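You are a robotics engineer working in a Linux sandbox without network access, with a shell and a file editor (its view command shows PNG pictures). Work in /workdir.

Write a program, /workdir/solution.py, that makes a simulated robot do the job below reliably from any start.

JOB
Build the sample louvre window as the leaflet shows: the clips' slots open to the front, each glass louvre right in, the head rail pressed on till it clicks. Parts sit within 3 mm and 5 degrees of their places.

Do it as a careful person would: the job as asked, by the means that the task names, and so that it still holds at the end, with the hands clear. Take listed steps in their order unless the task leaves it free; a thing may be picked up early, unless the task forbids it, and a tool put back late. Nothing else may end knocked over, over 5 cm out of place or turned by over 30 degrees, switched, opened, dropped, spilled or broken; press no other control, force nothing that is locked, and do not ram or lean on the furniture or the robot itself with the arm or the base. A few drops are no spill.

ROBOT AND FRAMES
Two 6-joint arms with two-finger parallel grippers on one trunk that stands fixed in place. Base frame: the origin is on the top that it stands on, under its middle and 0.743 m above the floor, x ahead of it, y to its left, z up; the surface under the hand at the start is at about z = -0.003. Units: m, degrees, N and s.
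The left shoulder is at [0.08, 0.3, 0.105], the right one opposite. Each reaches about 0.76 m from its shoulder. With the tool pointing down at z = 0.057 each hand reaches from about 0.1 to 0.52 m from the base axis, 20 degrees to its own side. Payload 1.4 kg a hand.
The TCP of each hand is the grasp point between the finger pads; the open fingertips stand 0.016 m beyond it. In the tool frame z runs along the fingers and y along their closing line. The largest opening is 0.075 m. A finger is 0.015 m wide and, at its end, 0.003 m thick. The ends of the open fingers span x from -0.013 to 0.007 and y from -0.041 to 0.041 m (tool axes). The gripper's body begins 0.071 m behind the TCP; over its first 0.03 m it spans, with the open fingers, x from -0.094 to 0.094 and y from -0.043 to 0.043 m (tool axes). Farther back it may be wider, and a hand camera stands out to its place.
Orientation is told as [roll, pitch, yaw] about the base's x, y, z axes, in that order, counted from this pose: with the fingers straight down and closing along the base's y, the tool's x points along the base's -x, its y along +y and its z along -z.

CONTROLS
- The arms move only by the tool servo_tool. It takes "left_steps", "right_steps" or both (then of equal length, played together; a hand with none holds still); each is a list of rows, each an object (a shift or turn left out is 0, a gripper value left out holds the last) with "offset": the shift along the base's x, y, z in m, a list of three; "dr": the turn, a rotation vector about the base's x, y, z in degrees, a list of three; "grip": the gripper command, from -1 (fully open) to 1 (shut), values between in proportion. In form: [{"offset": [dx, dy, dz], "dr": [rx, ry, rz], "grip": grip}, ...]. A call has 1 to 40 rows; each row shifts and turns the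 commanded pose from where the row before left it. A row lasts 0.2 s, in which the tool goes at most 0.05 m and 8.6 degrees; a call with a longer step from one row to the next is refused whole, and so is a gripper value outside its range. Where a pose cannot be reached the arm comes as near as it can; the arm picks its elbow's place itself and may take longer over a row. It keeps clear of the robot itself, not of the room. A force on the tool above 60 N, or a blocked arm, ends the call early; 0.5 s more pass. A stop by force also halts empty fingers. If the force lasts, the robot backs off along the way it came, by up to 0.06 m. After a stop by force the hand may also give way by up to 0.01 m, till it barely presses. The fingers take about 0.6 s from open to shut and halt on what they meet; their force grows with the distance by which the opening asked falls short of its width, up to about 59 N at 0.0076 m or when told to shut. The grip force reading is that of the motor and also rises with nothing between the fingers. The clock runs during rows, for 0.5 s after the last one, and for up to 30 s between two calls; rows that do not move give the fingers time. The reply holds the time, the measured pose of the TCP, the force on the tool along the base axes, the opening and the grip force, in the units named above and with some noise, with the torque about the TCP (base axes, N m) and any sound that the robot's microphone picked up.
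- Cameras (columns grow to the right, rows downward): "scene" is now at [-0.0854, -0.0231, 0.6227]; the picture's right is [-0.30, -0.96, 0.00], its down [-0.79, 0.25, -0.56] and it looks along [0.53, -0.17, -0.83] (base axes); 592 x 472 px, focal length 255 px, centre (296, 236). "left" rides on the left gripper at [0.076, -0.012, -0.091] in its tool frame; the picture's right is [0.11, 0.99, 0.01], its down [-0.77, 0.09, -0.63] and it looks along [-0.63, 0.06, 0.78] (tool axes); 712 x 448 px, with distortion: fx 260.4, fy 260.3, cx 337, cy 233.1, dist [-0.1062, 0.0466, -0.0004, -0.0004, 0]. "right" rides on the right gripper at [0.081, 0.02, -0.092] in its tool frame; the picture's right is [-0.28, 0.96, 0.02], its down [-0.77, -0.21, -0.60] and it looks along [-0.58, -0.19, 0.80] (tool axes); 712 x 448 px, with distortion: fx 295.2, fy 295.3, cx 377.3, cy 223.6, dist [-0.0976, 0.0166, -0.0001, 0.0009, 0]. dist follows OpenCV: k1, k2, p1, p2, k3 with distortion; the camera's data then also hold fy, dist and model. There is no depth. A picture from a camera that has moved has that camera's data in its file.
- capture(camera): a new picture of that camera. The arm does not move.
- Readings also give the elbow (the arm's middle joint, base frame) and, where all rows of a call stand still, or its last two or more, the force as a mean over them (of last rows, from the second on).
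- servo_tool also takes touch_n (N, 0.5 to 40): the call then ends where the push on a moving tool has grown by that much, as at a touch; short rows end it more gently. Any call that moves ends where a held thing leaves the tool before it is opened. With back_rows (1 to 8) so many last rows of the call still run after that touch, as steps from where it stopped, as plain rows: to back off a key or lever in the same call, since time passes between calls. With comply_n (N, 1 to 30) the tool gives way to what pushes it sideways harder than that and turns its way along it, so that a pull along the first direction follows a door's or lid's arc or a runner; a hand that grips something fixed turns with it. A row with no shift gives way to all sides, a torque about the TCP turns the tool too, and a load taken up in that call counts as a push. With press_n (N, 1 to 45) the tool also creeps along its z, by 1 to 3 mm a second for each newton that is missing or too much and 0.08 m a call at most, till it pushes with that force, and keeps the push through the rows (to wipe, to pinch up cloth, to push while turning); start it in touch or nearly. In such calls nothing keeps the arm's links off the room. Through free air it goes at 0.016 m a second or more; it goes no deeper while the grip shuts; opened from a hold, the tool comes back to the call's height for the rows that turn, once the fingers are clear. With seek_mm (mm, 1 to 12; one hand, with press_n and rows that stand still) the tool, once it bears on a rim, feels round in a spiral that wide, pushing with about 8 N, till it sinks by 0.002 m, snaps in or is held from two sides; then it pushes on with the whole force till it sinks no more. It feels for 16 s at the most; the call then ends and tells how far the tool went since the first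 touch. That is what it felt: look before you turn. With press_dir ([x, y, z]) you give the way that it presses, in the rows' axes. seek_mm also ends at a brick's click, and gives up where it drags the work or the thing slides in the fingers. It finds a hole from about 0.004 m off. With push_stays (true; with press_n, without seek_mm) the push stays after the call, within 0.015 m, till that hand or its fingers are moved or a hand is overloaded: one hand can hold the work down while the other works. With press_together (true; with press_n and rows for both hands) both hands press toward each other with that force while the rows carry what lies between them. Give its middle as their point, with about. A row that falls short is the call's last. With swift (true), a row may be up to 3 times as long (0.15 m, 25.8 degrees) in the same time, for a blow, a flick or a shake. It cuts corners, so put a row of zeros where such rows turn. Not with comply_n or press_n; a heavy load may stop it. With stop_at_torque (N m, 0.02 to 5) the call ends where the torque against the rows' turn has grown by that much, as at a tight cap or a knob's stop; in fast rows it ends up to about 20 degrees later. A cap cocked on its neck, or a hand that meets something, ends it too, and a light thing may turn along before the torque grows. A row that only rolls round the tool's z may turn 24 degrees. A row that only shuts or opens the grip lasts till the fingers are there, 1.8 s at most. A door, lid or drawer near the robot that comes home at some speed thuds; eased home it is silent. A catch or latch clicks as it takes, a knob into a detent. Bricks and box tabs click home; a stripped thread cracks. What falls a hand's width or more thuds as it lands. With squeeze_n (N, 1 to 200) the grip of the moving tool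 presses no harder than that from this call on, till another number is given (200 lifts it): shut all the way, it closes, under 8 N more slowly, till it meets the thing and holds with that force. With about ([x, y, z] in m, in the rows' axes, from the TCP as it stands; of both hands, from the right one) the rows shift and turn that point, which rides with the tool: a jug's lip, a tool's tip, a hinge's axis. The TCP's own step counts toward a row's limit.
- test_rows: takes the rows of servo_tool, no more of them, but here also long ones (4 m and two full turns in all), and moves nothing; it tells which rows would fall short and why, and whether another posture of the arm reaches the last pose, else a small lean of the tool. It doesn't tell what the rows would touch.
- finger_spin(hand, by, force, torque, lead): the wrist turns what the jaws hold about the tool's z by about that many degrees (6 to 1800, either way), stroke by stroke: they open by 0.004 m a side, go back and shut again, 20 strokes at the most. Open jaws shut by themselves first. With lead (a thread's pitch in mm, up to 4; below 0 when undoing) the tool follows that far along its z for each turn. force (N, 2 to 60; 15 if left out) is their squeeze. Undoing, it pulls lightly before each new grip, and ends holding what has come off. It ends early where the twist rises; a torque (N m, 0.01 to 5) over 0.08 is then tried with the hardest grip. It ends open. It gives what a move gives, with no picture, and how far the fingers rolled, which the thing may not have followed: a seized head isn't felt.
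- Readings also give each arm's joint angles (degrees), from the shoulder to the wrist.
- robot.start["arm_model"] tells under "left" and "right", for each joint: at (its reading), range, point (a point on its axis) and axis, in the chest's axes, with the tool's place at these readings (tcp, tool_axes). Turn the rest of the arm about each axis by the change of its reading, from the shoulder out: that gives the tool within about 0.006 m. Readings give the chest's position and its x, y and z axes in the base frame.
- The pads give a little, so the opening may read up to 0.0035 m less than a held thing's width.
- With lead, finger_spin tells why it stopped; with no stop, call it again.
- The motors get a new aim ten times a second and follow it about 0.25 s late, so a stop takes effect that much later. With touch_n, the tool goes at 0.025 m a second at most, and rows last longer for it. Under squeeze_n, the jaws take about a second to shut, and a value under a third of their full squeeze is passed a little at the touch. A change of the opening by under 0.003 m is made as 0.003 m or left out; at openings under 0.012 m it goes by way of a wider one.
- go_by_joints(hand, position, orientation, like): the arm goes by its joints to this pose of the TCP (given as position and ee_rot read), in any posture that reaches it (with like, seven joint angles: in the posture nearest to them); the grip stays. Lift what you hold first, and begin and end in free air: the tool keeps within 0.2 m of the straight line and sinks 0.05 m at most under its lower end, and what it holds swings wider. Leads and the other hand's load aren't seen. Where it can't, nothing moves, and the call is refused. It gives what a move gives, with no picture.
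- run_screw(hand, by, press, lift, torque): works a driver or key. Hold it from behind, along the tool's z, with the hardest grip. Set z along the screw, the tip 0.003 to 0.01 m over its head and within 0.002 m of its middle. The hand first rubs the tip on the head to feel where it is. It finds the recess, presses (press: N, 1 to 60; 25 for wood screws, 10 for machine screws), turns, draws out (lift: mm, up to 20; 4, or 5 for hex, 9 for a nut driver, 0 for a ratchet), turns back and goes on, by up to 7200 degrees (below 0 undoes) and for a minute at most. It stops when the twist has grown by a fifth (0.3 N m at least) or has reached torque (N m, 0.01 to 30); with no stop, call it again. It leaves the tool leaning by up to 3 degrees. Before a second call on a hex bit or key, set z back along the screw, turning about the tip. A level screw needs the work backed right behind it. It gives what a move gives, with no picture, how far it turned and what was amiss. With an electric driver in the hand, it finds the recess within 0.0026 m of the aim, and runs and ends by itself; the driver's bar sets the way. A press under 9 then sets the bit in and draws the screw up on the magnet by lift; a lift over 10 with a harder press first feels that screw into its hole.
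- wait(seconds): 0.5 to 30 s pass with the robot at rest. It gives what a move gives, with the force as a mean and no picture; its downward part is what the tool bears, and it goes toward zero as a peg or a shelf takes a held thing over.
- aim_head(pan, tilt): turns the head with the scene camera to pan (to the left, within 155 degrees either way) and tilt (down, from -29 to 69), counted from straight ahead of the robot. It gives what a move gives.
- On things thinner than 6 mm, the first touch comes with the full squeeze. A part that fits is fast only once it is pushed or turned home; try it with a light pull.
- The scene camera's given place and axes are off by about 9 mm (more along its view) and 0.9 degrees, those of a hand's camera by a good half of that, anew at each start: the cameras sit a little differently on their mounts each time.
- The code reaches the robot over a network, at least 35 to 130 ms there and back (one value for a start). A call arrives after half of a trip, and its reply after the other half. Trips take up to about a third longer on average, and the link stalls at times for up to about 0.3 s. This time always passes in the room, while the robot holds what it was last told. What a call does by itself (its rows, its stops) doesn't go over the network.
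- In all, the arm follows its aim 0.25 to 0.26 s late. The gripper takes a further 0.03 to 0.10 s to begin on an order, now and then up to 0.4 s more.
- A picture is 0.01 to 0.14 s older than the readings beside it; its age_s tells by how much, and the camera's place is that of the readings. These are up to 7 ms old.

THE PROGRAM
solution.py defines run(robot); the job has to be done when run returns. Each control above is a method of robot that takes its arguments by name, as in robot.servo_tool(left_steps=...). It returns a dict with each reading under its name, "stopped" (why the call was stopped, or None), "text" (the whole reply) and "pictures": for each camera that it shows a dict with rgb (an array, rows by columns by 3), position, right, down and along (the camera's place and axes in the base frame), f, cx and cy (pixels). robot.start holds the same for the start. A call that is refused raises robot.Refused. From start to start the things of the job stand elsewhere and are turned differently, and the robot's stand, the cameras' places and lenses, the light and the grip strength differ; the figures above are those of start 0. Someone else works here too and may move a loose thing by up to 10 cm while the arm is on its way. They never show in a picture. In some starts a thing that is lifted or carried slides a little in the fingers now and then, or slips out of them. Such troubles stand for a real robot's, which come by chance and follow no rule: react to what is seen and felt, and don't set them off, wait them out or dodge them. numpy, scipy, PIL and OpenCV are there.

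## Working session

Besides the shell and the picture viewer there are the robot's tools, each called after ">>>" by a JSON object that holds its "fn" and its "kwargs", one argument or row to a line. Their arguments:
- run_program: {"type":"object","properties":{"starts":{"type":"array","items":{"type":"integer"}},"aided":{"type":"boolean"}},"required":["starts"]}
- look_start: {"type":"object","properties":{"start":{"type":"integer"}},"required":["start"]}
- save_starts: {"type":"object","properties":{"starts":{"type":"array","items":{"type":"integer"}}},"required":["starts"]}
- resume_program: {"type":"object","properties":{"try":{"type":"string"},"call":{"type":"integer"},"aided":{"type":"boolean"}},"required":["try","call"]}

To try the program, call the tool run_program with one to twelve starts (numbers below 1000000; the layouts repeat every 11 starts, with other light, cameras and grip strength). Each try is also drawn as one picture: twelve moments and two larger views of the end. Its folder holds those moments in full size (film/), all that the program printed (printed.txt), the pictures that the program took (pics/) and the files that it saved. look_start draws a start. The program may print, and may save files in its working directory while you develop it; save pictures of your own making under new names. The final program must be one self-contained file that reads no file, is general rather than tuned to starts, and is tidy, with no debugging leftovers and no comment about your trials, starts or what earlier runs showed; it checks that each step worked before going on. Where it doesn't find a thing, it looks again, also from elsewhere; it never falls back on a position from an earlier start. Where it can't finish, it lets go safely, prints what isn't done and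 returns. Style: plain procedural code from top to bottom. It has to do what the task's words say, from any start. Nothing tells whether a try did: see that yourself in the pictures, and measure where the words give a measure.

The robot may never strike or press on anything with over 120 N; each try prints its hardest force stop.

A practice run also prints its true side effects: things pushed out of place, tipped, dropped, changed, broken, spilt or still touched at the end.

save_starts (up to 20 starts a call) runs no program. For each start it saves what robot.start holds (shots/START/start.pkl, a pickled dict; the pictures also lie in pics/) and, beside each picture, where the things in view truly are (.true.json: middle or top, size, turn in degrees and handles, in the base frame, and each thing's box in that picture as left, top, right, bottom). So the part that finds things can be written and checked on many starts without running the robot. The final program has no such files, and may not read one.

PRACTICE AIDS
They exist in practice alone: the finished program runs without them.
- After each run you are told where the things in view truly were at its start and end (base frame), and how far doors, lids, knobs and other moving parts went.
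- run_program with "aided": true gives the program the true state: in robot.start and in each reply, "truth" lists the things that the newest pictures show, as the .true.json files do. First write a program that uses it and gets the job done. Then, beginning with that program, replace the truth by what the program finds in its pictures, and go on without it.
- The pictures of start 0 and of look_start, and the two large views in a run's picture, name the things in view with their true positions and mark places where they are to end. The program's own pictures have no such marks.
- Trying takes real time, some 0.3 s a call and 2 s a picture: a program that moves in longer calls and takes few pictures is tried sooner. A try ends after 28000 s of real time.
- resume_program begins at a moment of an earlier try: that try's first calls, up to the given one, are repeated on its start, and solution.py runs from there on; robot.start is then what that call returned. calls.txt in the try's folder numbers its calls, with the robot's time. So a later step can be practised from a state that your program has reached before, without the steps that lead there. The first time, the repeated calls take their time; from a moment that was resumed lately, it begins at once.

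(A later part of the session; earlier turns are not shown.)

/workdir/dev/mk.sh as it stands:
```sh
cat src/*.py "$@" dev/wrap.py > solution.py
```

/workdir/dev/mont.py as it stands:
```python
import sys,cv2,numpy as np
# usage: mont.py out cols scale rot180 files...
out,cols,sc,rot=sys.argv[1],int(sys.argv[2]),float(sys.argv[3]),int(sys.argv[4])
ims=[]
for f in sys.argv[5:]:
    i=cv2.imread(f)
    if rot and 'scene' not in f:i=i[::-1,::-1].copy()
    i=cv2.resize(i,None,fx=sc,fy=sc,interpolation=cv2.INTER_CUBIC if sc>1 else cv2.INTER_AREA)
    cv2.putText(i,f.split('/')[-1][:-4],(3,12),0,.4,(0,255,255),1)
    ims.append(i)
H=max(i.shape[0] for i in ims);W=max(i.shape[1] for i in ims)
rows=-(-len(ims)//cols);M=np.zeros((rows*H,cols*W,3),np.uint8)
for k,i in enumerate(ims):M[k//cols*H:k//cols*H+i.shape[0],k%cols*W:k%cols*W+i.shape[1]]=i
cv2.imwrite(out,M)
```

```bash
cd /workdir && sed -n 420,450p src/f.py; cat src/c.py
```

```text
    if rail.on is W.left:
        hand_over(rail, final_grips(RAIL))
    if rail.on is not W.right:
        raise Trouble("can't get hold of the fallen head rail")
    return rail


# ------------------------------------------------------------------ the frame


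def workable(poses, grips):
    """Those of the grips with which the right hand can hold a part at all these poses in the frame."""
    grips, site = scaled(grips), place(W.frame) if on_site(20, 10) else W.site
    slack = np.min([leeway(solve(W.right, site @ at @ grips)) for at in poses], 0)
    return grips[slack >= min(5, slack.max())]


def clip_at(kind, height):
    """Pose in the frame of a clip whose underside is at that nominal height."""
    return scaled(spin(Z, 0 if kind is LEFT_CLIP else 180, (kind.side * CLIP_X, 0, height + CLIP_HEIGHT / 2)))


def leaning(kind, lean, gap, height):
    """Pose in the frame of a clip that leans on a corner of its foot, so far off the channel's corner."""
    corner = np.array([-17, -12 * kind.side, -20]) * size()
    tilt = pose(corner + (gap, kind.side * gap, height), (8 * kind.side * lean, -11 * lean, 0))
    return clip_at(kind, JAMB_TOP) @ tilt @ pose(-corner)


def final_grips(kind):
    """Across the part's width, with the hand leaning toward the right shoulder once it is in the frame."""


# ------------------------------------------------------------------ seeing


def take(arm):
    """A picture from that hand (or, for None, the head), with its edges and colours."""
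    name = arm.name if arm else "scene"
    picture = W.robot.capture(camera=name)["pictures"][name]
    lens = np.array([[picture["f"], 0, picture["cx"]],
                     [0, picture.get("fy", picture["f"]), picture["cy"]], [0, 0, 1]])
    rgb = np.ascontiguousarray(picture["rgb"], np.uint8)
    maps = cv2.initUndistortRectifyMap(lens, np.array(picture.get("dist", np.zeros(5))), None, lens,
                                       rgb.shape[1::-1], cv2.CV_32FC1)
    rgb = cv2.remap(rgb, *maps, cv2.INTER_CUBIC, borderMode=cv2.BORDER_REPLICATE)
    shot = SimpleNamespace(arm=arm, at=read_camera(picture), lens=lens, last=np.array(rgb.shape[1::-1]) - 1,
                           tone=cv2.GaussianBlur(np.sqrt(rgb + np.float32(8)), (0, 0), 0.6))
    if arm:
        moved(arm, shot.at @ inv(arm.mount))

    soft = cv2.GaussianBlur(shot.tone, (0, 0), 0.6)
    gx, gy = cv2.Sobel(soft, -1, 1, 0), cv2.Sobel(soft, -1, 0, 1)
    angle = np.arctan2(2 * (gx * gy).sum(2), (gx * gx - gy * gy).sum(2)) / 2
    strength = np.sqrt((gx * gx + gy * gy).sum(2)) * 125
    faint = float(np.clip(1.6 * np.median(strength), 130, 260))
    edges = cv2.Canny(np.int16(strength * np.cos(angle)), np.int16(strength * np.sin(angle)),
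                      faint, 1.7 * faint, L2gradient=True) > 0
    shot.faint = faint / 1000
    shot.to_edge = np.array([
        cv2.distanceTransform(np.uint8(~edges | (abs(np.sin(angle - a)) > 0.28)), cv2.DIST_L2, 3)
        for a in np.arange(12) * np.pi / 12])

    r, g, b = 2 * np.log(soft).transpose(2, 0, 1)
    hue = np.dstack([r - g, g - b])
    hue -= np.median(lookup(shot, hue, bare_table(shot)), 0)
    table = np.clip(2 - norm(hue * (10, 6), axis=2), 0, 1)
    grey = np.clip(np.minimum(0.45 - abs(r - b), 0.3 - abs(r - g + 0.03)) / 0.15, 0, 1)
    ink = cv2.morphologyEx(g, cv2.MORPH_BLACKHAT, np.ones((25, 25)))
    shot.ink = cv2.GaussianBlur(np.clip(ink / 0.4, 0, 1), (0, 0), 2.5)
    shot.colours = {"grey": (grey * (1 - table / 2), table)}
    for colour, level in (("red", np.clip(hue[..., 0] - 0.25, r - g - 0.6, r - g - 0.3) / 0.25),
                          ("cyan", ((g + b) / 2 - r + 0.02) / 0.1)):
        shot.colours[colour] = np.clip(level, 0, 1), 1 - np.clip(level, 0, 1)
    return shot


def on_table(shot, step, height):
    """A grid of pixels, the points that they see at this height, and which of these are covered."""
    lens, at = camera(shot), grid(*(range(0, last + 1, step) for last in shot.last))
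    rays = np.insert(at, 2, 1, 1) @ (lens[:3, :3] @ inv(shot.lens)).T
    points = lens[:3, 3] + rays * (lens[2, 3] - height) / np.maximum(-rays[:, 2:], 0.01)
    return at, points, covered(points, lens[:3, 3])


def bare_table(shot):
    """Pixels that should show the table between the robot and the work."""
    at, points, hidden = on_table(shot, 10, 0)
    bare = (abs(points[:, 0] - 320) < 300) & (abs(points @ (0.5, 1, 0)) < 230) & ~hidden
    return at[bare] if bare.any() else at


def camera(shot, x=None):
    x = W.x if x is None else x
    at, i = (tool(shot.arm, x) @ shot.arm.mount, shot.arm.bracket) if shot.arm else (shot.at, W.head)
    return at @ pose(x[..., i[:3]], x[..., i[3:]])


def relative(shot, thing, x):
    """Pose of a thing before the camera, as if it had its nominal size."""
    m = inv(camera(shot, x)) @ place(thing, x)
    m[..., :3, 3] /= np.exp(x[..., thing.size, None])
    return m


def pixels(shot, points):
    return points[..., :2] / np.maximum(points[..., 2:], 1) * np.diag(shot.lens)[:2] + shot.lens[:2, 2]


def outline(shot, m, kind, which):
    """Pixels of a model's edge points, and the edges' normals there."""
    at = pixels(shot, apply(m, kind.points[which]))
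    along = pixels(shot, apply(m, kind.points[which] + 0.1 * kind.directions[which])) - at
    return at, along[..., ::-1] * (1, -1) / (norm(along, axis=-1, keepdims=True) + 1e-9)


def lookup(shot, image, at, *layer):
    u, v = np.moveaxis(np.clip(at + 0.5, 0, shot.last).astype(int), -1, 0)
    return image[(*layer, v, u)]


def in_picture(shot, at):
    return ((at > 3) & (at < shot.last - 3)).all(-1)


def nearness(shot, at, normals, reach):
    """1 on an edge that runs the same way, falling to 0 at so many pixels from it."""
    layer = np.round(np.arctan2(normals[..., 1], normals[..., 0]) * 12 / np.pi).astype(int) % 12
    near = np.maximum(1 - lookup(shot, shot.to_edge, at, layer) / reach, 0)
    return np.where(in_picture(shot, at), near, 0.2)


def covered(points, eye, but=(), arms=None):
    """Which points lie behind the arms, the head's pole or things other than these."""
    hidden = behind_balls(POLE[:-3, :3], POLE[:-3, 3] - 8, points, eye)
    for arm in W.arms if arms is None else arms:
        centres, radii = balls(arm, arm.q)
        hidden |= behind_balls(centres, radii + (0 if but and but[0].on is arm else 3), points, eye)
    for thing in W.things:
        if not among(thing, but):
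            back, s, boxes = inv(place(thing)), size(thing), thing.kind.boxes if thing.on else thing.kind.hull
            hidden |= behind_boxes(boxes, apply(back, points) / s, apply(back, eye) / s)
    return hidden


def in_view(shot, thing, m):
    """Indices of the edge points that the picture should show, some 3 pixels apart."""
    kind, lens = thing.kind, camera(shot)
    at = pixels(shot, apply(m, kind.points))
    i = np.flatnonzero(in_picture(shot, at) & (apply(m, kind.points)[:, 2] > 25))
    i = i[~behind_boxes(kind.boxes, kind.points[i], inv(m)[:3, 3])]
    i = i[np.unique(np.c_[at[i] // 3, kind.directions[i]], axis=0, return_index=True)[1]]
    return i[~covered(apply(lens, apply(m, kind.points[i]) * size(thing)), lens[:3, 3], [thing])]


def edge_offsets(shot, at, normals, reach):
    """Offset and strength of the best edge along each normal, to a fraction of a pixel."""
    steps = np.arange(-reach - 1, reach + 1.1, 0.5)
    across = at[:, None] + steps[:, None] * normals[:, None]
    profile = sum(cv2.remap(shot.tone, np.float32(across + side * normals[:, None, ::-1] * (1, -1)), None,
                            cv2.INTER_CUBIC, borderMode=cv2.BORDER_REPLICATE) for side in (-1.3, 0, 1.3)) / 3
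    slope = norm(profile[:, 2:] - profile[:, :-2], axis=2)
    steps, a, b, c = steps[2:-2], slope[:, :-2], slope[:, 1:-1], slope[:, 2:]
    merit = ((b >= a) & (b > c) & (b > shot.faint)) * np.minimum(b, 0.8) * np.exp(-0.85 * (steps / reach) ** 2)
    best = np.arange(len(at)), merit.argmax(1)
    a, b, c = a[best], b[best], c[best]
    return steps[best[1]] + (a - c) / 4 / np.minimum(a - 2 * b + c, -1e-6), b * (merit[best] > 0)


def rough_fit(shot, kind, m, cov, which):
    """Searches the poses that the uncertainty allows for the one nearest to the edges."""
    which = W.random.permutation(which)[:200]
    at, normals = outline(shot, m, kind, which)
    root, tries = np.linalg.cholesky(cov), W.random.normal(size=(2000, 6))
    spread = np.median(norm(outline(shot, plus(m, tries[:30] @ root.T), kind, which)[0] - at, axis=2))
    if spread < 1.5:
        return m
    tries = tries[:int(200 * spread)]
    for reach in np.geomspace(np.clip(spread, 3, 12), 2, int(np.clip(spread, 5, 12))):
        at = pixels(shot, apply(plus(m, tries @ root.T), kind.points[which]))
        merit = nearness(shot, at, normals, reach).mean(1) - 0.002 * (tries ** 2).sum(1)
        best = tries[np.argsort(-merit)[:30]]
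        scatter = W.random.normal(size=(390, 30)) @ (best - best.mean(0)) / 10
        tries = np.r_[best[:5], np.tile(best, (13, 1)) + scatter]
    return plus(m, root @ best[0])


def fit(shot, thing, expected, cov):
    """Lays a thing's edges on the picture. None if too little of it is in view."""
    kind, which = thing.kind, in_view(shot, thing, expected)
    if len(which) < 25:
        return None
    m = rough_fit(shot, kind, expected, cov, which)
    which = in_view(shot, thing, m)
    if len(which) < 25:
        return None
    noise = (0.13 + (0.25 * shot.lens[0, 0] / norm(apply(m, kind.middle))) ** 2) * max(1, len(which) / 60) ** 0.75
    for reach in (3, 2, 2, 1.5):
        at, normals = outline(shot, m, kind, which)
        offsets, strength = edge_offsets(shot, at, normals, reach)
        nudged = pixels(shot, apply(plus(m, np.eye(6) / 100), kind.points[which]))
        slopes, step = ((nudged - at) * normals).sum(2) * 100, np.zeros(6)
        for _ in range(4):
            miss = offsets - step @ slopes
            weights = np.minimum(strength / 0.6, 1) ** 2 / (1 + (miss * 4 / reach) ** 2) / noise
            information = slopes * weights @ slopes.T
            step = np.linalg.solve(information + inv(cov),
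                                   slopes @ (weights * offsets) - inv(cov) @ minus(m, expected))
        m = plus(m, step)
    miss = offsets - step @ slopes
    hits = (strength > 0) * np.exp(-(miss / 0.7) ** 2)
    ends = hits[kind.directions[which, 0] == 0]  # the long edges alone would also match a shifted thing
    return SimpleNamespace(pose=m, information=information, pull=slopes @ (weights * miss), count=len(which),
                           match=min(hits.mean(), 0.1 + 1.2 * ends.mean() if len(ends) > 9 else 1))


def linearised(shot, thing, x):
    m = relative(shot, thing, x)
    return m, minus(relative(shot, thing, x + np.eye(len(x)) / 1000), m).T * 1000


MODEL_ERROR = np.diag(np.square([0.15, 0.15, 0.3, 0.1, 0.1, 0.1]))


def expect(shot, thing):
    """A thing's pose before the camera, its uncertainty, and how it hangs on the unknowns."""
    expected, slopes = linearised(shot, thing, W.x)
    return expected, slopes @ W.cov @ slopes.T + 4 * MODEL_ERROR, slopes


def observe(shot, thing, sigmas=None, close=False):
    """Corrects the estimate by one thing in a picture, allowing for a move of that size.

    True if the thing is there, False if it isn't, None if its place is out of view.
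    """
    expected, cov, slopes = expect(shot, thing)
    found = fit(shot, thing, expected, cov)
    if found is None:
        return None
    if sigmas is not None:
        shifts = slopes[:, thing.index] * sigmas
        other = fit(shot, thing, expected, cov + shifts @ shifts.T)
        found = other if other and other.match > found.match + 0.1 else found
    surprise = minus(found.pose, expected)
    surprise = surprise @ inv(cov) @ surprise
    trace(shot, thing, found, surprise)  # dev
    least = 0.45
    if surprise <= 15 and sigmas is not None:
        least = 0.38 if thing is not W.frame else 0.32 if close else least  # close by, few edges of a jamb show
    if found.match < least or (surprise > 25 and sigmas is None):
        return False
    if surprise > 15 and sigmas is not None:
        doubt(thing, sigmas)

    soften = inv(np.eye(6) + found.information @ MODEL_ERROR)
    information, x = soften @ found.information, W.x
    for _ in range(3):
        m, slopes = linearised(shot, thing, x)
        gain = W.cov @ slopes.T @ inv(np.eye(6) + information @ slopes @ W.cov @ slopes.T)
        x = W.x + gain @ (soften @ found.pull + information @ (minus(found.pose, m) + slopes @ (x - W.x)))
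    cov = W.cov - gain @ information @ slopes @ W.cov
    W.x, W.cov = x, (cov + cov.T) / 2
    return True


def resting(kind, spots, yaws, face=np.eye(4), scale=None):
    """Poses of a thing that lies on the table, turned onto that face."""
    low = apply(face, kind.points)[:, 2].min() * (scale or size())
    return place(None) @ spin(Z, yaws, np.insert(np.asarray(spots, float), 2, -low, -1)) @ face


def tint(shot, kind, face, scale, tries):
    """How well the colours on and round a thing fit, for each try (x, y, yaw)."""
    m = inv(camera(shot)) @ spin(Z, tries[:, 2], tries * (1, 1, 0))
    core = apply(resting(kind, (0, 0), 0, face, scale), kind.core * scale)
    on, beside = (lookup(shot, colour, pixels(shot, apply(m, points))).mean(1)
                  for colour, points in zip(shot.colours[kind.colour], (core, kind.halo * scale)))
    return on * (0.3 + 0.7 * beside)


def likeness(shot, kind, face, scale, tries, reach):
    """How well edges and colours fit, for each try (x, y, yaw)."""
    m = inv(camera(shot)) @ resting(kind, tries[:, :2], tries[:, 2], face, scale)
    m[:, :3, 3] /= scale
    which = np.linspace(0, len(kind.points) - 1, 150).astype(int)
    eyes = inv(m)[:, :3, 3]
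    _, first, group = np.unique(np.round(eyes / norm(eyes, axis=1)[:, None] * 5) @ (1, 11, 121),
                                return_index=True, return_inverse=True)
    shown = np.array([~behind_boxes(kind.boxes, kind.points[which], eye) for eye in eyes[first]])[group]
    edges = (nearness(shot, *outline(shot, m, kind, which), reach) * shown).sum(1) / (shown.sum(1) + 1)
    return edges * np.sqrt(tint(shot, kind, face, scale, tries))


def find(shot, kind, face=np.eye(4), most=2, spot=0 * X, reach=np.inf):
    """The likeliest poses of things of this kind on the free table round a spot, with their likeness."""
    scale, lens = size(), camera(shot)
    step, turn, period = kind.spacing
    height = apply(resting(kind, (0, 0), 0, face, scale), kind.core[0] * scale)[2]
    points = grid(range(0, 860, step), range(-800, 360, step), height)
    at = pixels(shot, apply(inv(lens), points))
    points = points[in_picture(shot, at) & (lookup(shot, shot.colours[kind.colour][0], at) > 0.4)]
    points = points[(norm(points - spot, axis=1) < reach) & (box_distance(PLATES, points) > 8)]
    points = points[room(points, 0) > 8]
    points = points[~covered(points, lens[:3, 3])]
    if not len(points):
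        return []
    yaws = np.arange(0, period, turn)
    tries = points[:, None] - apply(spin(Z, yaws) @ face, kind.core[0] * scale)
    tries[..., 2] = yaws
    tries, results, what = tries.reshape(-1, 3), [], (shot, kind, face, scale)
    merit = np.concatenate([tint(*what, part) for part in np.array_split(tries, 10)])
    tries = tries[np.argsort(-merit)[:3000 * most]]
    merit = np.concatenate([likeness(*what, part, 4) for part in np.array_split(tries, most)])
    while len(tries) and len(results) < most:
        best = tries[merit.argmax()]
        far = norm(tries[:, :2] - best[:2], axis=1) > 34
        tries, merit = tries[far], merit[far]
        for width in (1, 0.5, 0.25):
            near = best + np.r_[[(0, 0, 0)], W.random.normal(size=(150, 3)) * (step, step, turn) * width]
            rates = likeness(*what, near, 2.5)
            best = near[rates.argmax()]
        results.append((rates.max(), resting(kind, best[:2], best[2], face, scale)))
    return sorted(results, key=lambda result: -result[0])
```

```bash
cd /workdir/runs/081_start162/pics && python ../../../dev/mont.py /workdir/dev/a.png 4 0.55 1 534_right.png 536_right.png 539_right.png 546_right.png 549_right.png 553_right.png 557_right.png 565_right.png 567_right.png 570_right.png 577_right.png 582_right.png 585_right.png 592_right.png 597_right.png 607_right.png 611_right.png 614_right.png 622_right.png 627_right.png 634_right.png 640_right.png 647_right.png 652_right.png 659_right.png 665_right.png 672_right.png 677_right.png 681_right.png 684_right.png 689_right.png 692_right.png
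```

```text
(no output)
```

View /workdir/dev/a.png

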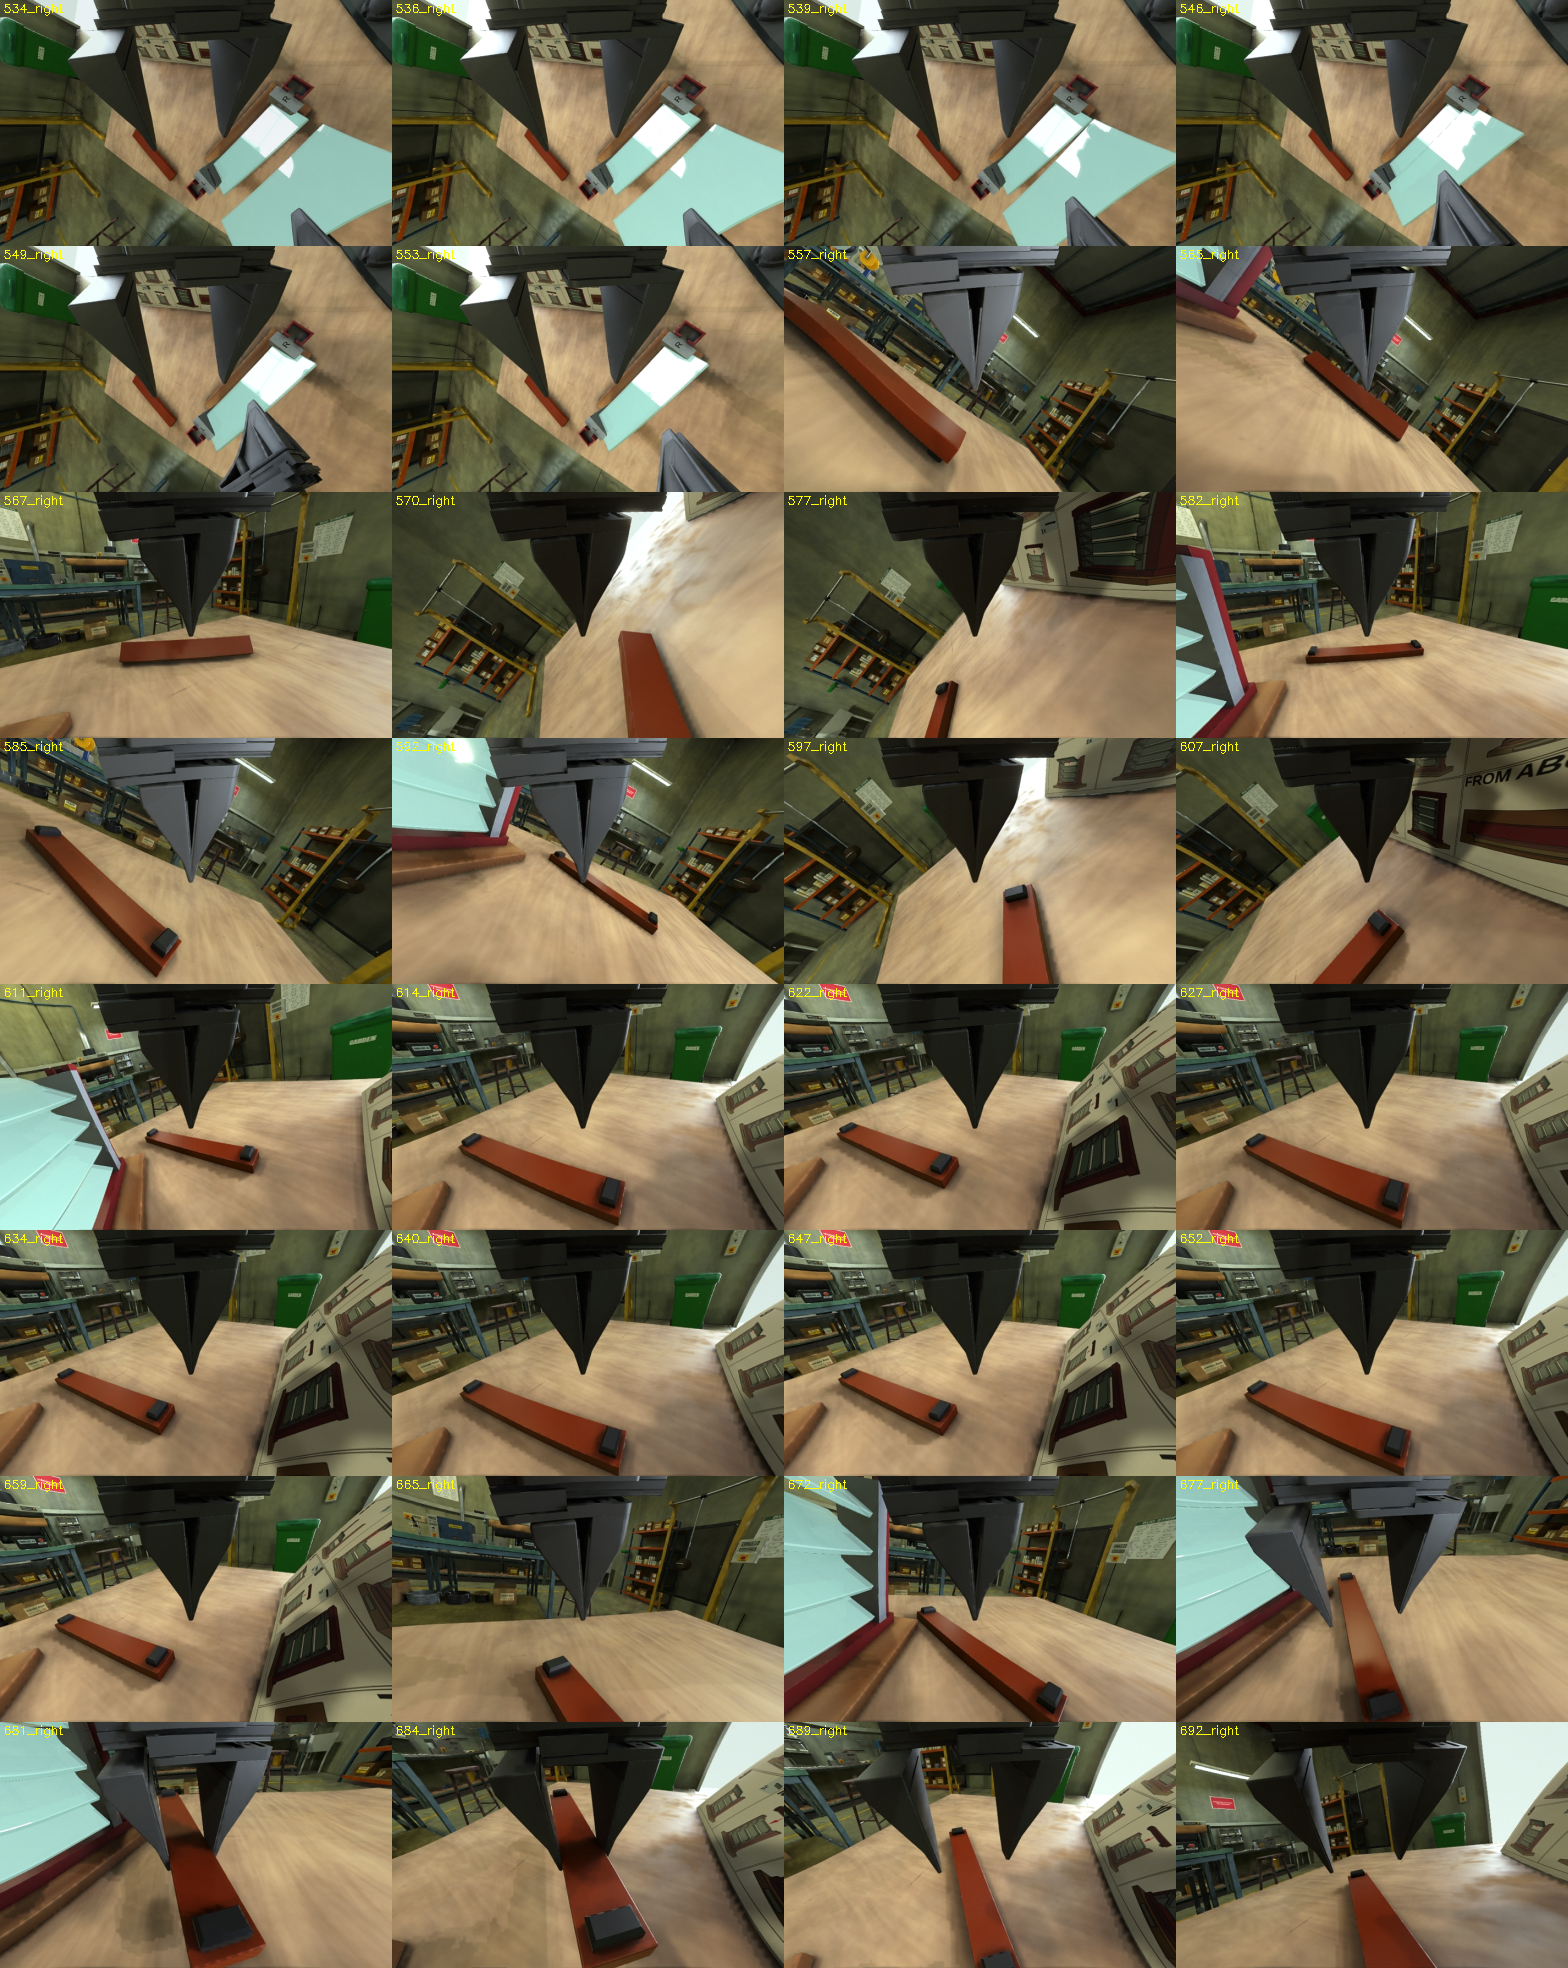

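```bash
cd /workdir && cat src/e.py | sed -n '/^def search/,$p' | head -120; grep -n "^def " src/e.py; grep -n -B1 -A8 "^RAIL" src/a.py; sed -n '/^def model/,/^$/p' src/a.py
```

```text
def search_louvre(louvre):
    """Finds a fallen louvre: back where it was taken, or, however it lies, by its colour from several sides."""
    last, spot, views = place(louvre), middle(louvre) * (1, 1, 0) + 40 * Z, []
    core = grid(range(-92, 93, 23), 0, (-29, 0, 29)) * size()
    halo = np.r_[grid(range(-90, 91, 45), 0, (-44, 44)), grid((-106, 106), 0, (-25, 0, 25))] * size()

    def lying(tries):
        return place(None) @ spin(Z, tries[:, 5], tries[:, :3]) @ spin(Y, tries[:, 4]) @ spin(X, tries[:, 3])

    def merit(tries):
        return np.mean([lookup(shot, image, pixels(shot, apply(inv(lens) @ lying(tries), points))).mean(1) * weight
                        for shot, lens, images in views
                        for image, points, weight in zip(images, (core, halo), (2, -1))], 0) * (tries[:, 0] > 50)

    def lies_at(at, shot, side):
        put(louvre, None, at, (4, 4, 4, 4, 4, 2))
        shot = observe(shot, louvre) and (close_look(louvre, 230, side, 30) or close_look(louvre, 280, side, 60))
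        return shot and observe(shot, louvre)

    for turn in range(0, 1700, 100):
        put(louvre, None, pose(-1000 * Z), loose(4, 4))
        side = apply(spin(Z, turn), (0.5, 0, 1))
        shots = ((cone < 30 or rest(other_arm(arm))) and look(arm, spot, 300, side, cone, W.stand)
                 for cone in (22, 40) for arm in W.arms)
        shot, places = next(filter(None, shots), None), [place(louvre.home[0]) @ louvre.home[1]]
        if shot is None:
            continue
        observe(shot, W.frame)
        views.append((shot, camera(shot), stray_glass(shot)))
        if len(views) > 2:
            tries = W.random.uniform((-160, -160, 0, 0, -12, 0), (160, 160, 80, 180, 12, 180), (40000, 6))
            tries[:, :2] += spot[:2]
            rate, best = climb(merit, tries, (8, 8, 6, 8, 3, 5))
            note("glass", round(rate, 2), best)  # dev
            if rate > 0.5:
                places, spot = [lying(best[None])[0], *places], best[:3] * (1, 1, 0) + 40 * Z
        if any(lies_at(at, shot, apply(spin(Z, 150), side)) for at in places):
            note("found", middle(louvre), place(louvre)[2, :3])  # dev
            return
    put(louvre, None, last, loose(4, 4))
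    raise Lost("a fallen louvre is not to be found")


def search_stand(louvre):
    """Finds a louvre farther along its slot, or else the whole stand at another place."""
    if not observe(take(W.left), louvre, (30, 1, 0.5, 1, 0.3, 0.5)):
        W.stand.kind = loaded_stand([t.pose[1, 3] / size() for t in W.things if t.on is W.stand])
        rest(W.left)
        if not make_out(take(None), W.stand, place(W.stand), 250):
            search(W.stand)
        W.stand.kind = STAND


def search(thing):
    """Finds a thing again that isn't where it was thought to be."""
    note("search", thing.kind.name, middle(thing))  # dev
    if thing.kind is LOUVRE:
        return search_stand(thing) if thing.on is W.stand else search_louvre(thing)
    last, radius = place(thing), thing.kind.radius
    for i, shot in enumerate(views_round(thing)):
        if shot and make_out(shot, thing, last, radius + (110 if i < 7 else 1000)):
            view = thing, 170 + radius, open_side(thing)
            shot = (thing is W.frame and close_look(*view, 35)) or close_look(*view, 65)
            if shot and make_out(shot, thing, last, radius + 10) and (
                    not hasattr(thing.kind, "letter") or turn_letter_out(thing, shot)):
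                note("found", middle(thing), turn_of(place(thing)))  # dev
                return
        put(thing, None, last, loose(4, 4))
    raise Lost("the " + thing.kind.name + " is not to be found")
6:def of_kind(*kinds):
10:def spare(*kinds):
14:def middle(thing):
18:def raise_arms():
26:def tones(shot, thing, points):
36:def letter_fits(shot, clip):
53:def read_letter(shot, clip):
61:def nose_evidence(shot):
75:def adopt(shot, kind, at, sigmas):
85:def frame_likeness(shot, scale):
90:def find_big_things():
112:def climb(merit, tries, steps):
122:def find_leaflet(views):
145:def clips_missing():
149:def sight_frame(shot):
161:def study(shot):
184:def find_clips():
202:def survey():
230:def open_side(thing):
236:def views_round(thing):
250:def close_look(thing, distance, side=Z, cone=50):
257:def turn_letter_out(clip, shot):
275:def unsure(thing, at):
281:def make_out(shot, thing, last, reach):
301:def stray_glass(shot):
311:def search_louvre(louvre):
354:def search_stand(louvre):
364:def search(thing):
166-                               for tilt in (0, 8, -8, 16, -16) for flip in (0, 180)]))
167:RAIL = model("head rail", [(-125, 125, -18, 18, 0, 15.5)] + mirrored((107, 119, -11.5, 11.5, -10, 0)),
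168-             2, weight=1.4, colour="red", spacing=(5, 4, 180), hull=[(-125, 125, -18, 18, z, 15.5) for z in (-10, 0)],
169-             halo=np.r_[grid((-90, 0, 90), (-40, 40), 20), grid((-145, 145), (-9, 0, 9), 20)],
170-             core=grid((0, -60, 60, -115, 115), (-9, 9), 12), faces=spin(X, [0, 51.5, -51.5, 90, -90, 180]),
171-             grips=np.concatenate([grips_round((x, 0, 8), 0 * Z, (6, 14)) for x in (0, -45, 45, -90, 90)]))
172-STAND_SLOTS = (-57, -19, 19, 57)
173-STAND = model("stand", [(-65, 65, -74, 74, 0, 26)], 3, faces=spin(X, [0]))
174-# The leaflet is a board that leans back, printed with a title and four by three panels.
175-LEAFLET = model("leaflet", [(-210, 210, 0, 2, 0, 305)], 6,
def model(name, boxes, step, lines=(), weight=0, **more):
    """A union of boxes, with points and directions along its edges and further lines."""
    boxes, points, directions = np.array(boxes, float), [], []
    edges = [(np.array(a, float), np.array(b, float), False)
             for line in lines for a, b in zip(line, line[1:])]
    for box in boxes:
        corners = itertools.combinations(grid(*box.reshape(3, 2)), 2)
        edges += [(a, b, True) for a, b in corners if (a != b).sum() == 1]
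    for a, b, of_box in edges:
        count, direction = max(1, int(norm(b - a) / step)), (b - a) / norm(b - a)
        p = a + np.outer((np.arange(count) + 0.5) / count, b - a)
        if of_box:
            around = grid((-0.2, 0.2), (-0.2, 0.2)) @ [np.roll(direction, 1), np.roll(direction, 2)]
            p = p[sum(box_distance(boxes, p + d) < 0 for d in around) % 2 == 1]
        points += list(p)
        directions += [direction] * len(p)
    low, high = boxes[:, ::2].min(0), boxes[:, 1::2].max(0)
    hull = np.array(more.pop("hull", [np.c_[low, high].ravel()]), float)
    return SimpleNamespace(name=name, weight=weight, boxes=boxes, hull=hull, points=np.array(points),
                           directions=np.array(directions), corners=grid(*np.c_[low, high]),
                           middle=(low + high) / 2, radius=norm(high - low) / 2, **more)
```

```bash
cd /workdir && for s in 164 172; do cat runs/081_start$s/printed.txt; ls runs/081_start$s/pics | grep png | sort -n | tail -75 | tr '\n' ' '; echo; done
```

```text
Trying again: the louvre slipped out of the fingers
Trying again: no way to set down the head rail
Trying again: the head rail or the frame is out of place
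Trying again: the head rail or the frame is out of place
Trying again: the head rail or the frame is out of place
The window is built.
743_scene.png 745_left.png 749_right.png 754_right.png 761_right.png 765_right.png 774_right.png 775_left.png 776_right.png 779_scene.png 781_left.png 785_right.png 790_right.png 792_right.png 797_right.png 800_right.png 805_right.png 809_right.png 812_right.png 817_right.png 821_left.png 822_right.png 823_left.png 826_right.png 827_left.png 828_right.png 831_scene.png 833_left.png 836_right.png 841_right.png 845_right.png 850_right.png 853_left.png 854_right.png 855_left.png 858_right.png 859_left.png 860_right.png 863_scene.png 865_left.png 868_right.png 873_right.png 877_right.png 883_right.png 886_left.png 887_right.png 888_left.png 891_right.png 892_left.png 893_right.png 896_scene.png 899_left.png 902_right.png 907_right.png 911_right.png 917_right.png 921_right.png 924_right.png 928_right.png 930_right.png 935_right.png 938_right.png 944_right.png 947_left.png 948_right.png 949_left.png 951_right.png 952_left.png 955_right.png 956_left.png 964_left.png 967_left.png 970_right.png 980_left.png 983_left.png 
Trying again: can't get hold of a head rail
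The window is built.
478_right.png 482_right.png 486_right.png 489_left.png 490_right.png 491_left.png 494_right.png 495_left.png 498_right.png 499_left.png 504_left.png 508_right.png 514_right.png 516_right.png 521_right.png 524_right.png 530_right.png 533_left.png 534_right.png 535_left.png 537_right.png 538_left.png 543_right.png 544_left.png 549_left.png 553_left.png 557_left.png 560_right.png 561_left.png 562_right.png 564_left.png 565_right.png 569_left.png 570_right.png 572_left.png 573_right.png 578_right.png 582_right.png 590_left.png 591_right.png 593_right.png 596_right.png 603_left.png 605_right.png 608_right.png 614_left.png 615_right.png 617_right.png 620_left.png 621_right.png 624_scene.png 626_left.png 627_left.png 629_right.png 634_right.png 638_right.png 642_right.png 645_left.png 647_left.png 654_left.png 658_left.png 661_right.png 664_right.png 671_right.png 674_left.png 675_right.png 676_left.png 678_right.png 679_left.png 684_right.png 685_left.png 694_left.png 697_right.png 711_left.png 714_left.png 
```

```bash
cd /workdir && sed -n '26,35p;75,84p;228,300p' src/e.py
```

```text
def tones(shot, thing, points):
    """The picture's logarithmic colours at points of a thing, and which of them are in view."""
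    m, lens = relative(shot, thing, W.x), camera(shot)
    at = pixels(shot, apply(m, points))
    seen = (in_picture(shot, at) & ~behind_boxes(thing.kind.boxes[:2], points, inv(m)[:3, 3])
            & ~covered(apply(place(thing), points * size()), lens[:3, 3], [thing]))
    tone = cv2.remap(shot.tone, np.float32([at]), None, cv2.INTER_LINEAR, borderMode=cv2.BORDER_REPLICATE)
    return 2 * np.log(tone[0]), seen


def adopt(shot, kind, at, sigmas):
    """Adds a thing that was found, if its edges bear it out."""
    thing = new_thing(kind, None, at, sigmas)
    if observe(shot, thing) and (kind is not CLIP or read_letter(shot, thing)):
        return thing
    W.things.pop()
    W.x, W.cov = W.x[:-6], W.cov[:-6, :-6]
    return None




def open_side(thing):
    """Whence a thing is seen best: from above, and the frame also from its broad side."""
    across = place(thing)[:3, 1]
    return Z + across * np.sign(across[1] - across[0]) * (thing is W.frame)


def views_round(thing):
    """Pictures of a thing's last place, of its surroundings and then of the whole table."""
    height, distance, cone = (90, 400, 35) if thing is W.frame else (20, 250, 60)
    near = middle(thing) * (1, 1, 0) + grid((0, -90, 90), (0, -90, 90), height)
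    yield from map(take, W.arms)
    for i, point in enumerate(np.r_[near, grid((300, 500, 120, 680), (-350, -150, 50, -500, 200), height)]):
        if i == (0 if thing is W.frame else 2):
            for arm in W.arms:
                rest(arm)
            yield take(None)
        arm = W.left if point[1] > 50 or thing is W.frame else W.right
        yield look(arm, point, distance, open_side(thing), cone, thing, 60)


def close_look(thing, distance, side=Z, cone=50):
    """A picture of a thing by the nearer hand, or else the other one, or None."""
    at, across = middle(thing), place(thing)[:3, 0] * (thing.kind.radius > 60)
    shots = (look(arm, at, distance, side, cone, thing, 60, across) for arm in W.arms[::1 if at[1] > 50 else -1])
    return next(filter(None, shots), None)


def turn_letter_out(clip, shot):
    """Settles by its letter, or else its slot, which way round a clip lies. False if it is not that clip."""
    lead, looks = 0, 0
    for side in np.array([Z, -Z, X, Z + Y, -Z - Y, X]) @ place(clip)[:3, :3].T:
        for sign in (1, -1) if shot and observe(shot, clip, loose(3, 3)) else ():
            if read_letter(shot, clip):
                return read_letter(shot, clip) is clip.kind
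            fitted = fit(shot, clip, *expect(shot, clip)[:2])
            lead += sign * ((fitted.match if fitted else 0.5) + max(letter_fits(shot, clip)) / 3)
            clip.pose, looks = clip.pose @ spin(X, 180), looks + (sign > 0)
        note("lead", lead)  # dev
        if abs(lead) > 0.25:
            break
        shot = close_look(clip, 190, side * (1, 1, 0) + Z, 35 + 25 * abs(side[2]))
    clip.pose = clip.pose @ spin(X, 180 * (lead < 0))
    return abs(lead) > 0.25 or looks > 1


def unsure(thing, at):
    """Uncertainty of a thing just found at this pose; a small one may lean on what it touches."""
    leans = len(thing.kind.faces) > 1 and room(apply(at, thing.kind.points * size()), 0, [thing]).min() < 4
    return (5, 5, 3, 5, 5, 4) if leans else loose(5, 4)


def make_out(shot, thing, last, reach):
    """Puts a lost thing where it fits this picture best, within that reach. False if it fits nowhere."""
    kind, spot, merits = thing.kind, middle(thing), []
    if thing is not W.frame:
        observe(shot, W.frame)
    least, count, match = (0.08, 150, 0.5) if thing is W.frame else (0.25, 40, 0.55)  # louvres hide much of the frame
    put(thing, None, pose(-1000 * Z), loose(4, 4))
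    for rate, at in [f for face in kind.faces for f in find(shot, kind, face, 3, spot, reach) if f[0] > least]:
        if len(kind.faces) == 1 and at[:3, 0] @ last[:3, 0] < 0:
            at = at @ spin(Z, 180)
        put(thing, None, at, unsure(thing, at))
        fitted = fit(shot, thing, *expect(shot, thing)[:2])
        if fitted and fitted.count > count and fitted.match > match:
            merits.append((fitted.match + rate / 3 + 0.04 * at[2, 2], at))
    note("cands", np.round([m[0] for m in merits], 2))  # dev
    at = max(merits, key=lambda merit: merit[0])[1] if merits else last
    put(thing, None, at, unsure(thing, at))
    return bool(merits) and observe(shot, thing)
```

```bash
cd /workdir/runs/081_start164/pics && python ../../../dev/mont.py /workdir/dev/a.png 4 0.55 1 749_right.png 754_right.png 761_right.png 765_right.png 774_right.png 785_right.png 797_right.png 809_right.png 817_right.png 821_left.png 822_right.png 826_right.png 827_left.png 858_right.png 859_left.png 891_right.png 892_left.png 948_right.png 951_right.png 952_left.png
```

```text
(no output)
```

View /workdir/dev/a.png

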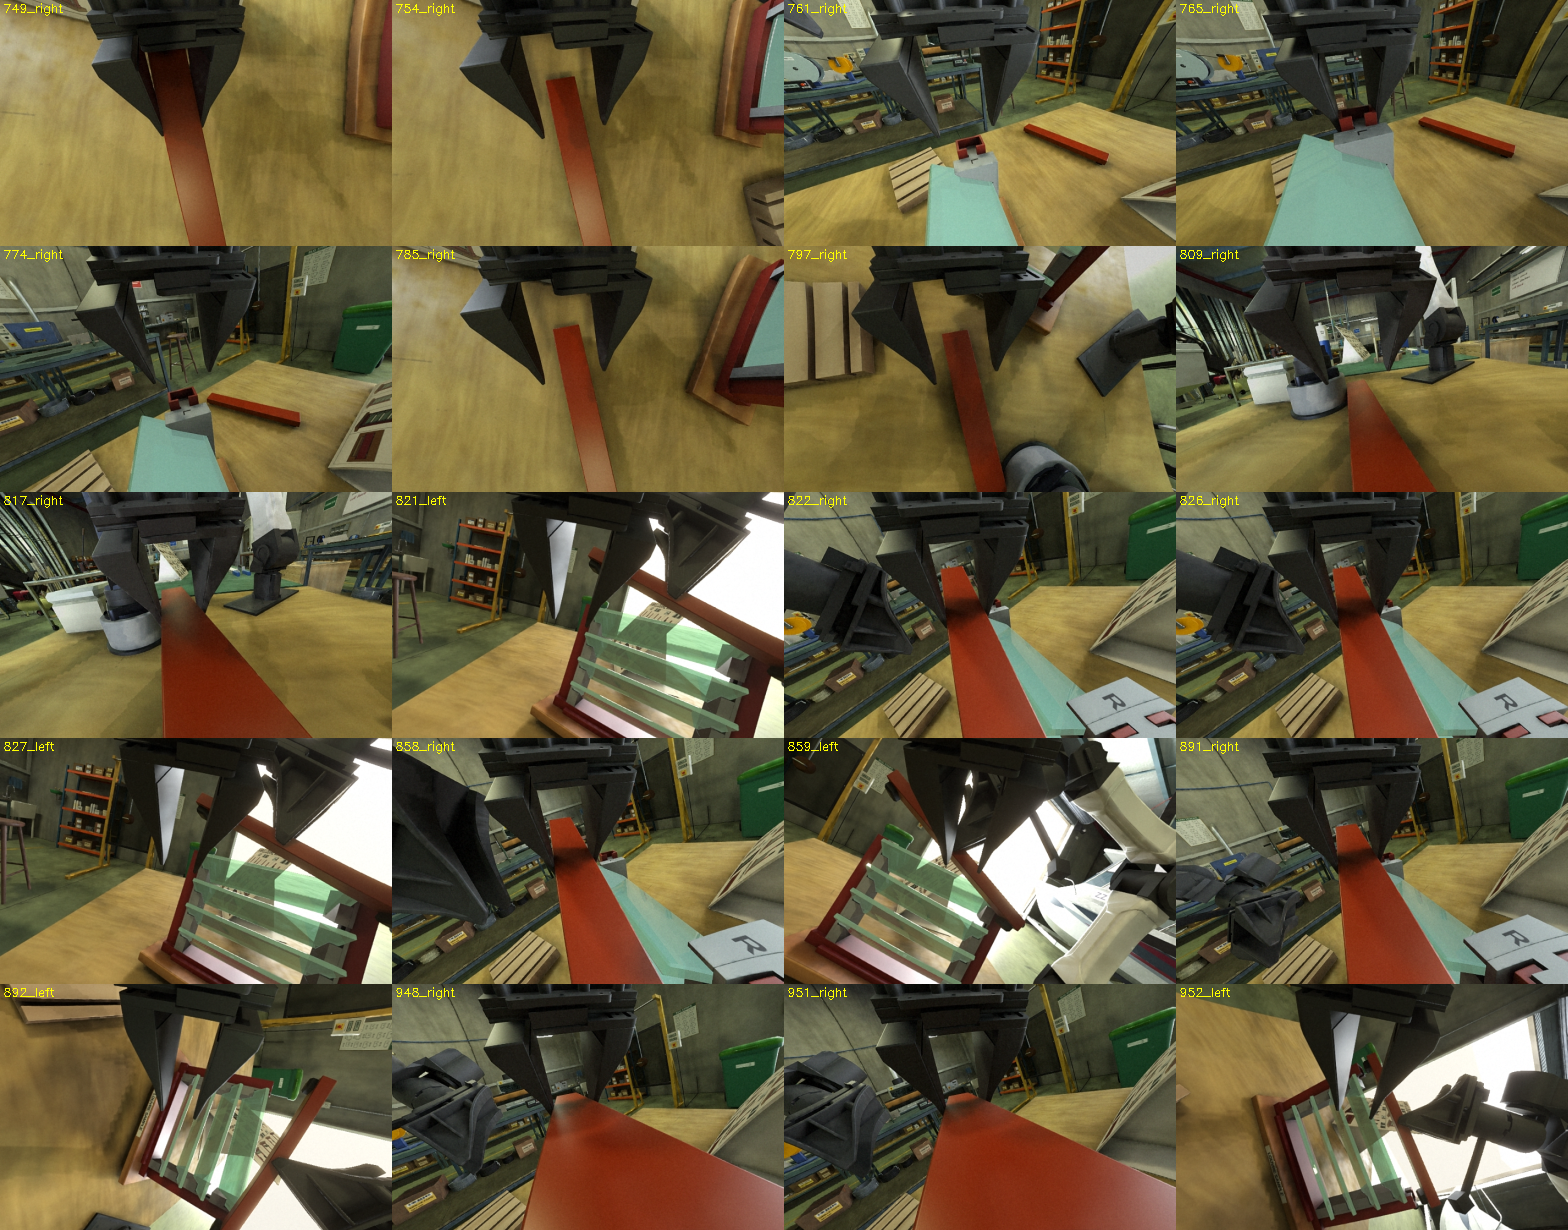

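```bash
cd /workdir && sh dev/mk.sh dev/t0.py && cat dev/wrap.py dev/t0.py dev/lg.py dev/env.py | cut -c1-260
```

```text
# ---- dev wrapper
import sys as _sys, pickle as _pk, time as _tm, traceback as _tb
np.set_printoptions(precision=2,suppress=True,linewidth=170)
class _Log:
    def __init__(s,r):
        s.r=r;s.start=r.start;s.Refused=r.Refused;s.log=[('start',{},s.slim(r.start))]
    def slim(s,r):
        r=dict(r)
        if r.get('pictures'):r['pictures']={k:{a:b for a,b in v.items() if a!='rgb'} for k,v in r['pictures'].items()}
        return r
    def __getattr__(s,n):
        def f(**k):
            r=getattr(s.r,n)(**k);s.log.append((n,k,s.slim(r)))
            x=[str(r[a])[:150] if a in('stopped','heard') else a for a in r if r[a] is not None and (a in('stopped','heard') or len(a)>24 and 'allow a turn' not in a)]
            if x:print('  !!',len(s.log)-1,x)
            return r
        return f
_run=run
_out=[]
def print(*a):
    _out.append(' '.join(str(x) for x in a))
def run(robot):
    if 'fake' in type(robot).__dict__:return _run(robot)
    L=_Log(robot);t=_tm.process_time();t1=_tm.time()
    try:_run(L)
    except Exception:print(_tb.format_exc())
    finally:
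        print('cpu',round(_tm.process_time()-t),'real',round(_tm.time()-t1),'calls',len(L.log))
        open('out.txt','w').write('\n'.join(_out)+'\n');_pk.dump(L.log,open('log.pkl','wb'))
def trace(shot,t,f,su):
    print('   #%d %s %s%d m%.2f n%d s%.0f'%(len(W.robot.log)-1,shot.arm.name[0] if shot.arm else 's',t.kind.name[:7],t.number,f.match,f.count,su))
def note(*a):print('  @%d'%(len(W.robot.log)-1),*a)
_KINDS={k.name:k for k in(FRAME,CLIP,LEFT_CLIP,RIGHT_CLIP,LOUVRE,RAIL,STAND,FULL_STAND,LEAFLET)}
class _P(_pk.Pickler):
    def persistent_id(s,o):return 'robot' if o is W.robot else o.name if isinstance(o,SimpleNamespace) and hasattr(o,'boxes') else None
def checkpoint(name):
    note('CHECKPOINT',name)
    with open(f'ck_{name}.pkl','wb') as f:_P(f).dump(vars(W))
def restore(robot,f):
    u=type('U',(_pk.Unpickler,),{'persistent_load':lambda s,n:robot if n=='robot' else _KINDS[n]})(open(f,'rb'));vars(W).update(u.load())
    vars(W).setdefault('site',None);vars(W).setdefault('fallen',[])
    for a in W.arms:
        vars(a).setdefault('trim',np.zeros(6));a.bound=None;vars(a).setdefault('failed',[])
        if not hasattr(a,'index'):a.index=np.arange(a.offset[0],a.base[-1]+1);a.sigmas=np.r_[.8,.8,1,1.5,2,3,[.05]*6,[.07]*6,WANDER,4,4,4,.4,.4,.4,4,4,2,.6,.6,.1]
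def resync():
    for a in W.arms:
        a.command=read_tool(W.robot.start,a.name);moved(a,a.command)

# lg.py run a b : brief log of calls a..b ; pics(run) maps call -> picture file
import pickle,sys,glob,numpy as np
def load(run):return pickle.load(open(glob.glob(f'/workdir/runs/{run}')[0]+'/log.pkl','rb'))
def pics(run):
    L=load(run);fs=sorted(glob.glob(f'/workdir/runs/{run}/pics/*.png'),key=lambda f:int(f.split('/')[-1].split('_')[0]))
    c=[i for i,l in enumerate(L) if l[0]=='capture'];return dict(zip(c[::-1],fs[::-1]))
if __name__=='__main__':
    L=load(sys.argv[1])
    if sys.argv[2]=='p':
        P=pics(sys.argv[1]);print(*[P[int(i)] for i in sys.argv[3:]]);sys.exit()
    for i in range(int(sys.argv[2]),int(sys.argv[3])+1,int(sys.argv[4]) if len(sys.argv)>4 else 1):
        n,k,r=L[i]
        if n=='capture':print(i,'cap',k['camera'][0]);continue
        a='left' if 'left_steps' in k else 'right'
        print(i,a[0],len(k.get(a+'_steps',[])),*np.round(np.array(r[a+'_position'])*1e3).astype(int),'|',*np.round(r[a+'_ee_rot']).astype(int),'| F',*np.round(r[a+'_force']).astype(int),'w',round(r[a+'_width']*1e3,1),r.get('heard') or '')
import json,time,sys
exec(open('dev/fake.py').read())
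for _f in sorted(glob.glob('src/*.py')):exec(compile(open(_f).read(),_f,'exec'))
np.set_printoptions(precision=2,suppress=True,linewidth=170)
def trace(*a):pass
def truth(s):
    D={}
    for f in glob.glob(f'shots/{s}/pics/*.true.json'):
        for t in json.load(open(f))['things']: D[(t['name'],tuple(t['centre']))]=t
    return list(D.values())
def loadpic(f):
    c=json.load(open(f[:-4]+'.json'));c['rgb']=cv2.imread(f)[:,:,::-1].copy();return c
def draw(shot,z=1,things=None,gamma=.8):
    im=cv2.resize((np.clip((shot.tone[:,:,::-1]**2-8)/255,0,1)**gamma*255).astype('u1'),None,fx=z,fy=z,interpolation=cv2.INTER_CUBIC)
    for t in W.things if things is None else things:
        m=relative(shot,t,W.x)
        for u in outline(shot,m,t.kind,in_view(shot,t,m))[0]:cv2.circle(im,tuple(np.round((u+.5)*z-.5).astype(int).tolist()),0 if z<3 else 1,(0,255,255),-1)
    return im
def tile(ims,cols):
    H=max(i.shape[0] for i in ims);w=max(i.shape[1] for i in ims);M=np.zeros((-(-len(ims)//cols)*H,cols*w,3),'u1')
    for k,i in enumerate(ims):M[k//cols*H:k//cols*H+i.shape[0],k%cols*w:k%cols*w+i.shape[1]]=i
    cv2.imwrite('dev/a.png',M)
def vs(at,tr,key,per):
    t=min([t for t in tr if key in t['name']],key=lambda t:norm(np.array(t['centre'][:2])*1e3-at[:2,3]))
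    return round(norm(np.array(t['centre'][:2])*1e3-at[:2,3])),round((yaw_of(at)-t['yaw']-180*('right' in t['name'])+per/2)%per-per/2)
_w=open('dev/wrap.py').read();import pickle as _pk;exec(_w[_w.index('def note'):])
def checkpoint(n):pass
def loosen():
    "replay that only follows the log's pictures"
    def skip(until):
        R=W.robot
        while len(R.log)<len(R.all) and R.all[len(R.log)][0] not in until:
            r=R.all[len(R.log)][2];R.log.append(0)
            for each in W.arms:moved(each,read_tool(r,each.name));each.width=r[each.name+'_width']*1e3
        if len(R.log)>=len(R.all):raise End
    def look(arm,*a,**k):
        skip(['capture']);n=W.robot.all[len(W.robot.log)][1]['camera'];return take(getattr(W,n,None))
    globals().update(look=look,rest=lambda a:0,raise_arms=lambda:skip(['aim_head']))
class Pic:
    fake=1;log=[0]
    def capture(s,camera):return {'pictures':{camera:loadpic(s.f)}}
def pic(f):
    W.robot.f=glob.glob(f)[0];n=W.robot.f[:-4].split('_')[-1];return take(getattr(W,n,None))
def crop(shot,thing,z,r,things=None,at=None):
    u=((pixels(shot,apply(relative(shot,thing,W.x),thing.kind.middle if at is None else at))+.5)*z).astype(int)
    return cv2.getRectSubPix(draw(shot,z,things,.6),(2*r,2*r),(int(u[0]),int(u[1])))
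```

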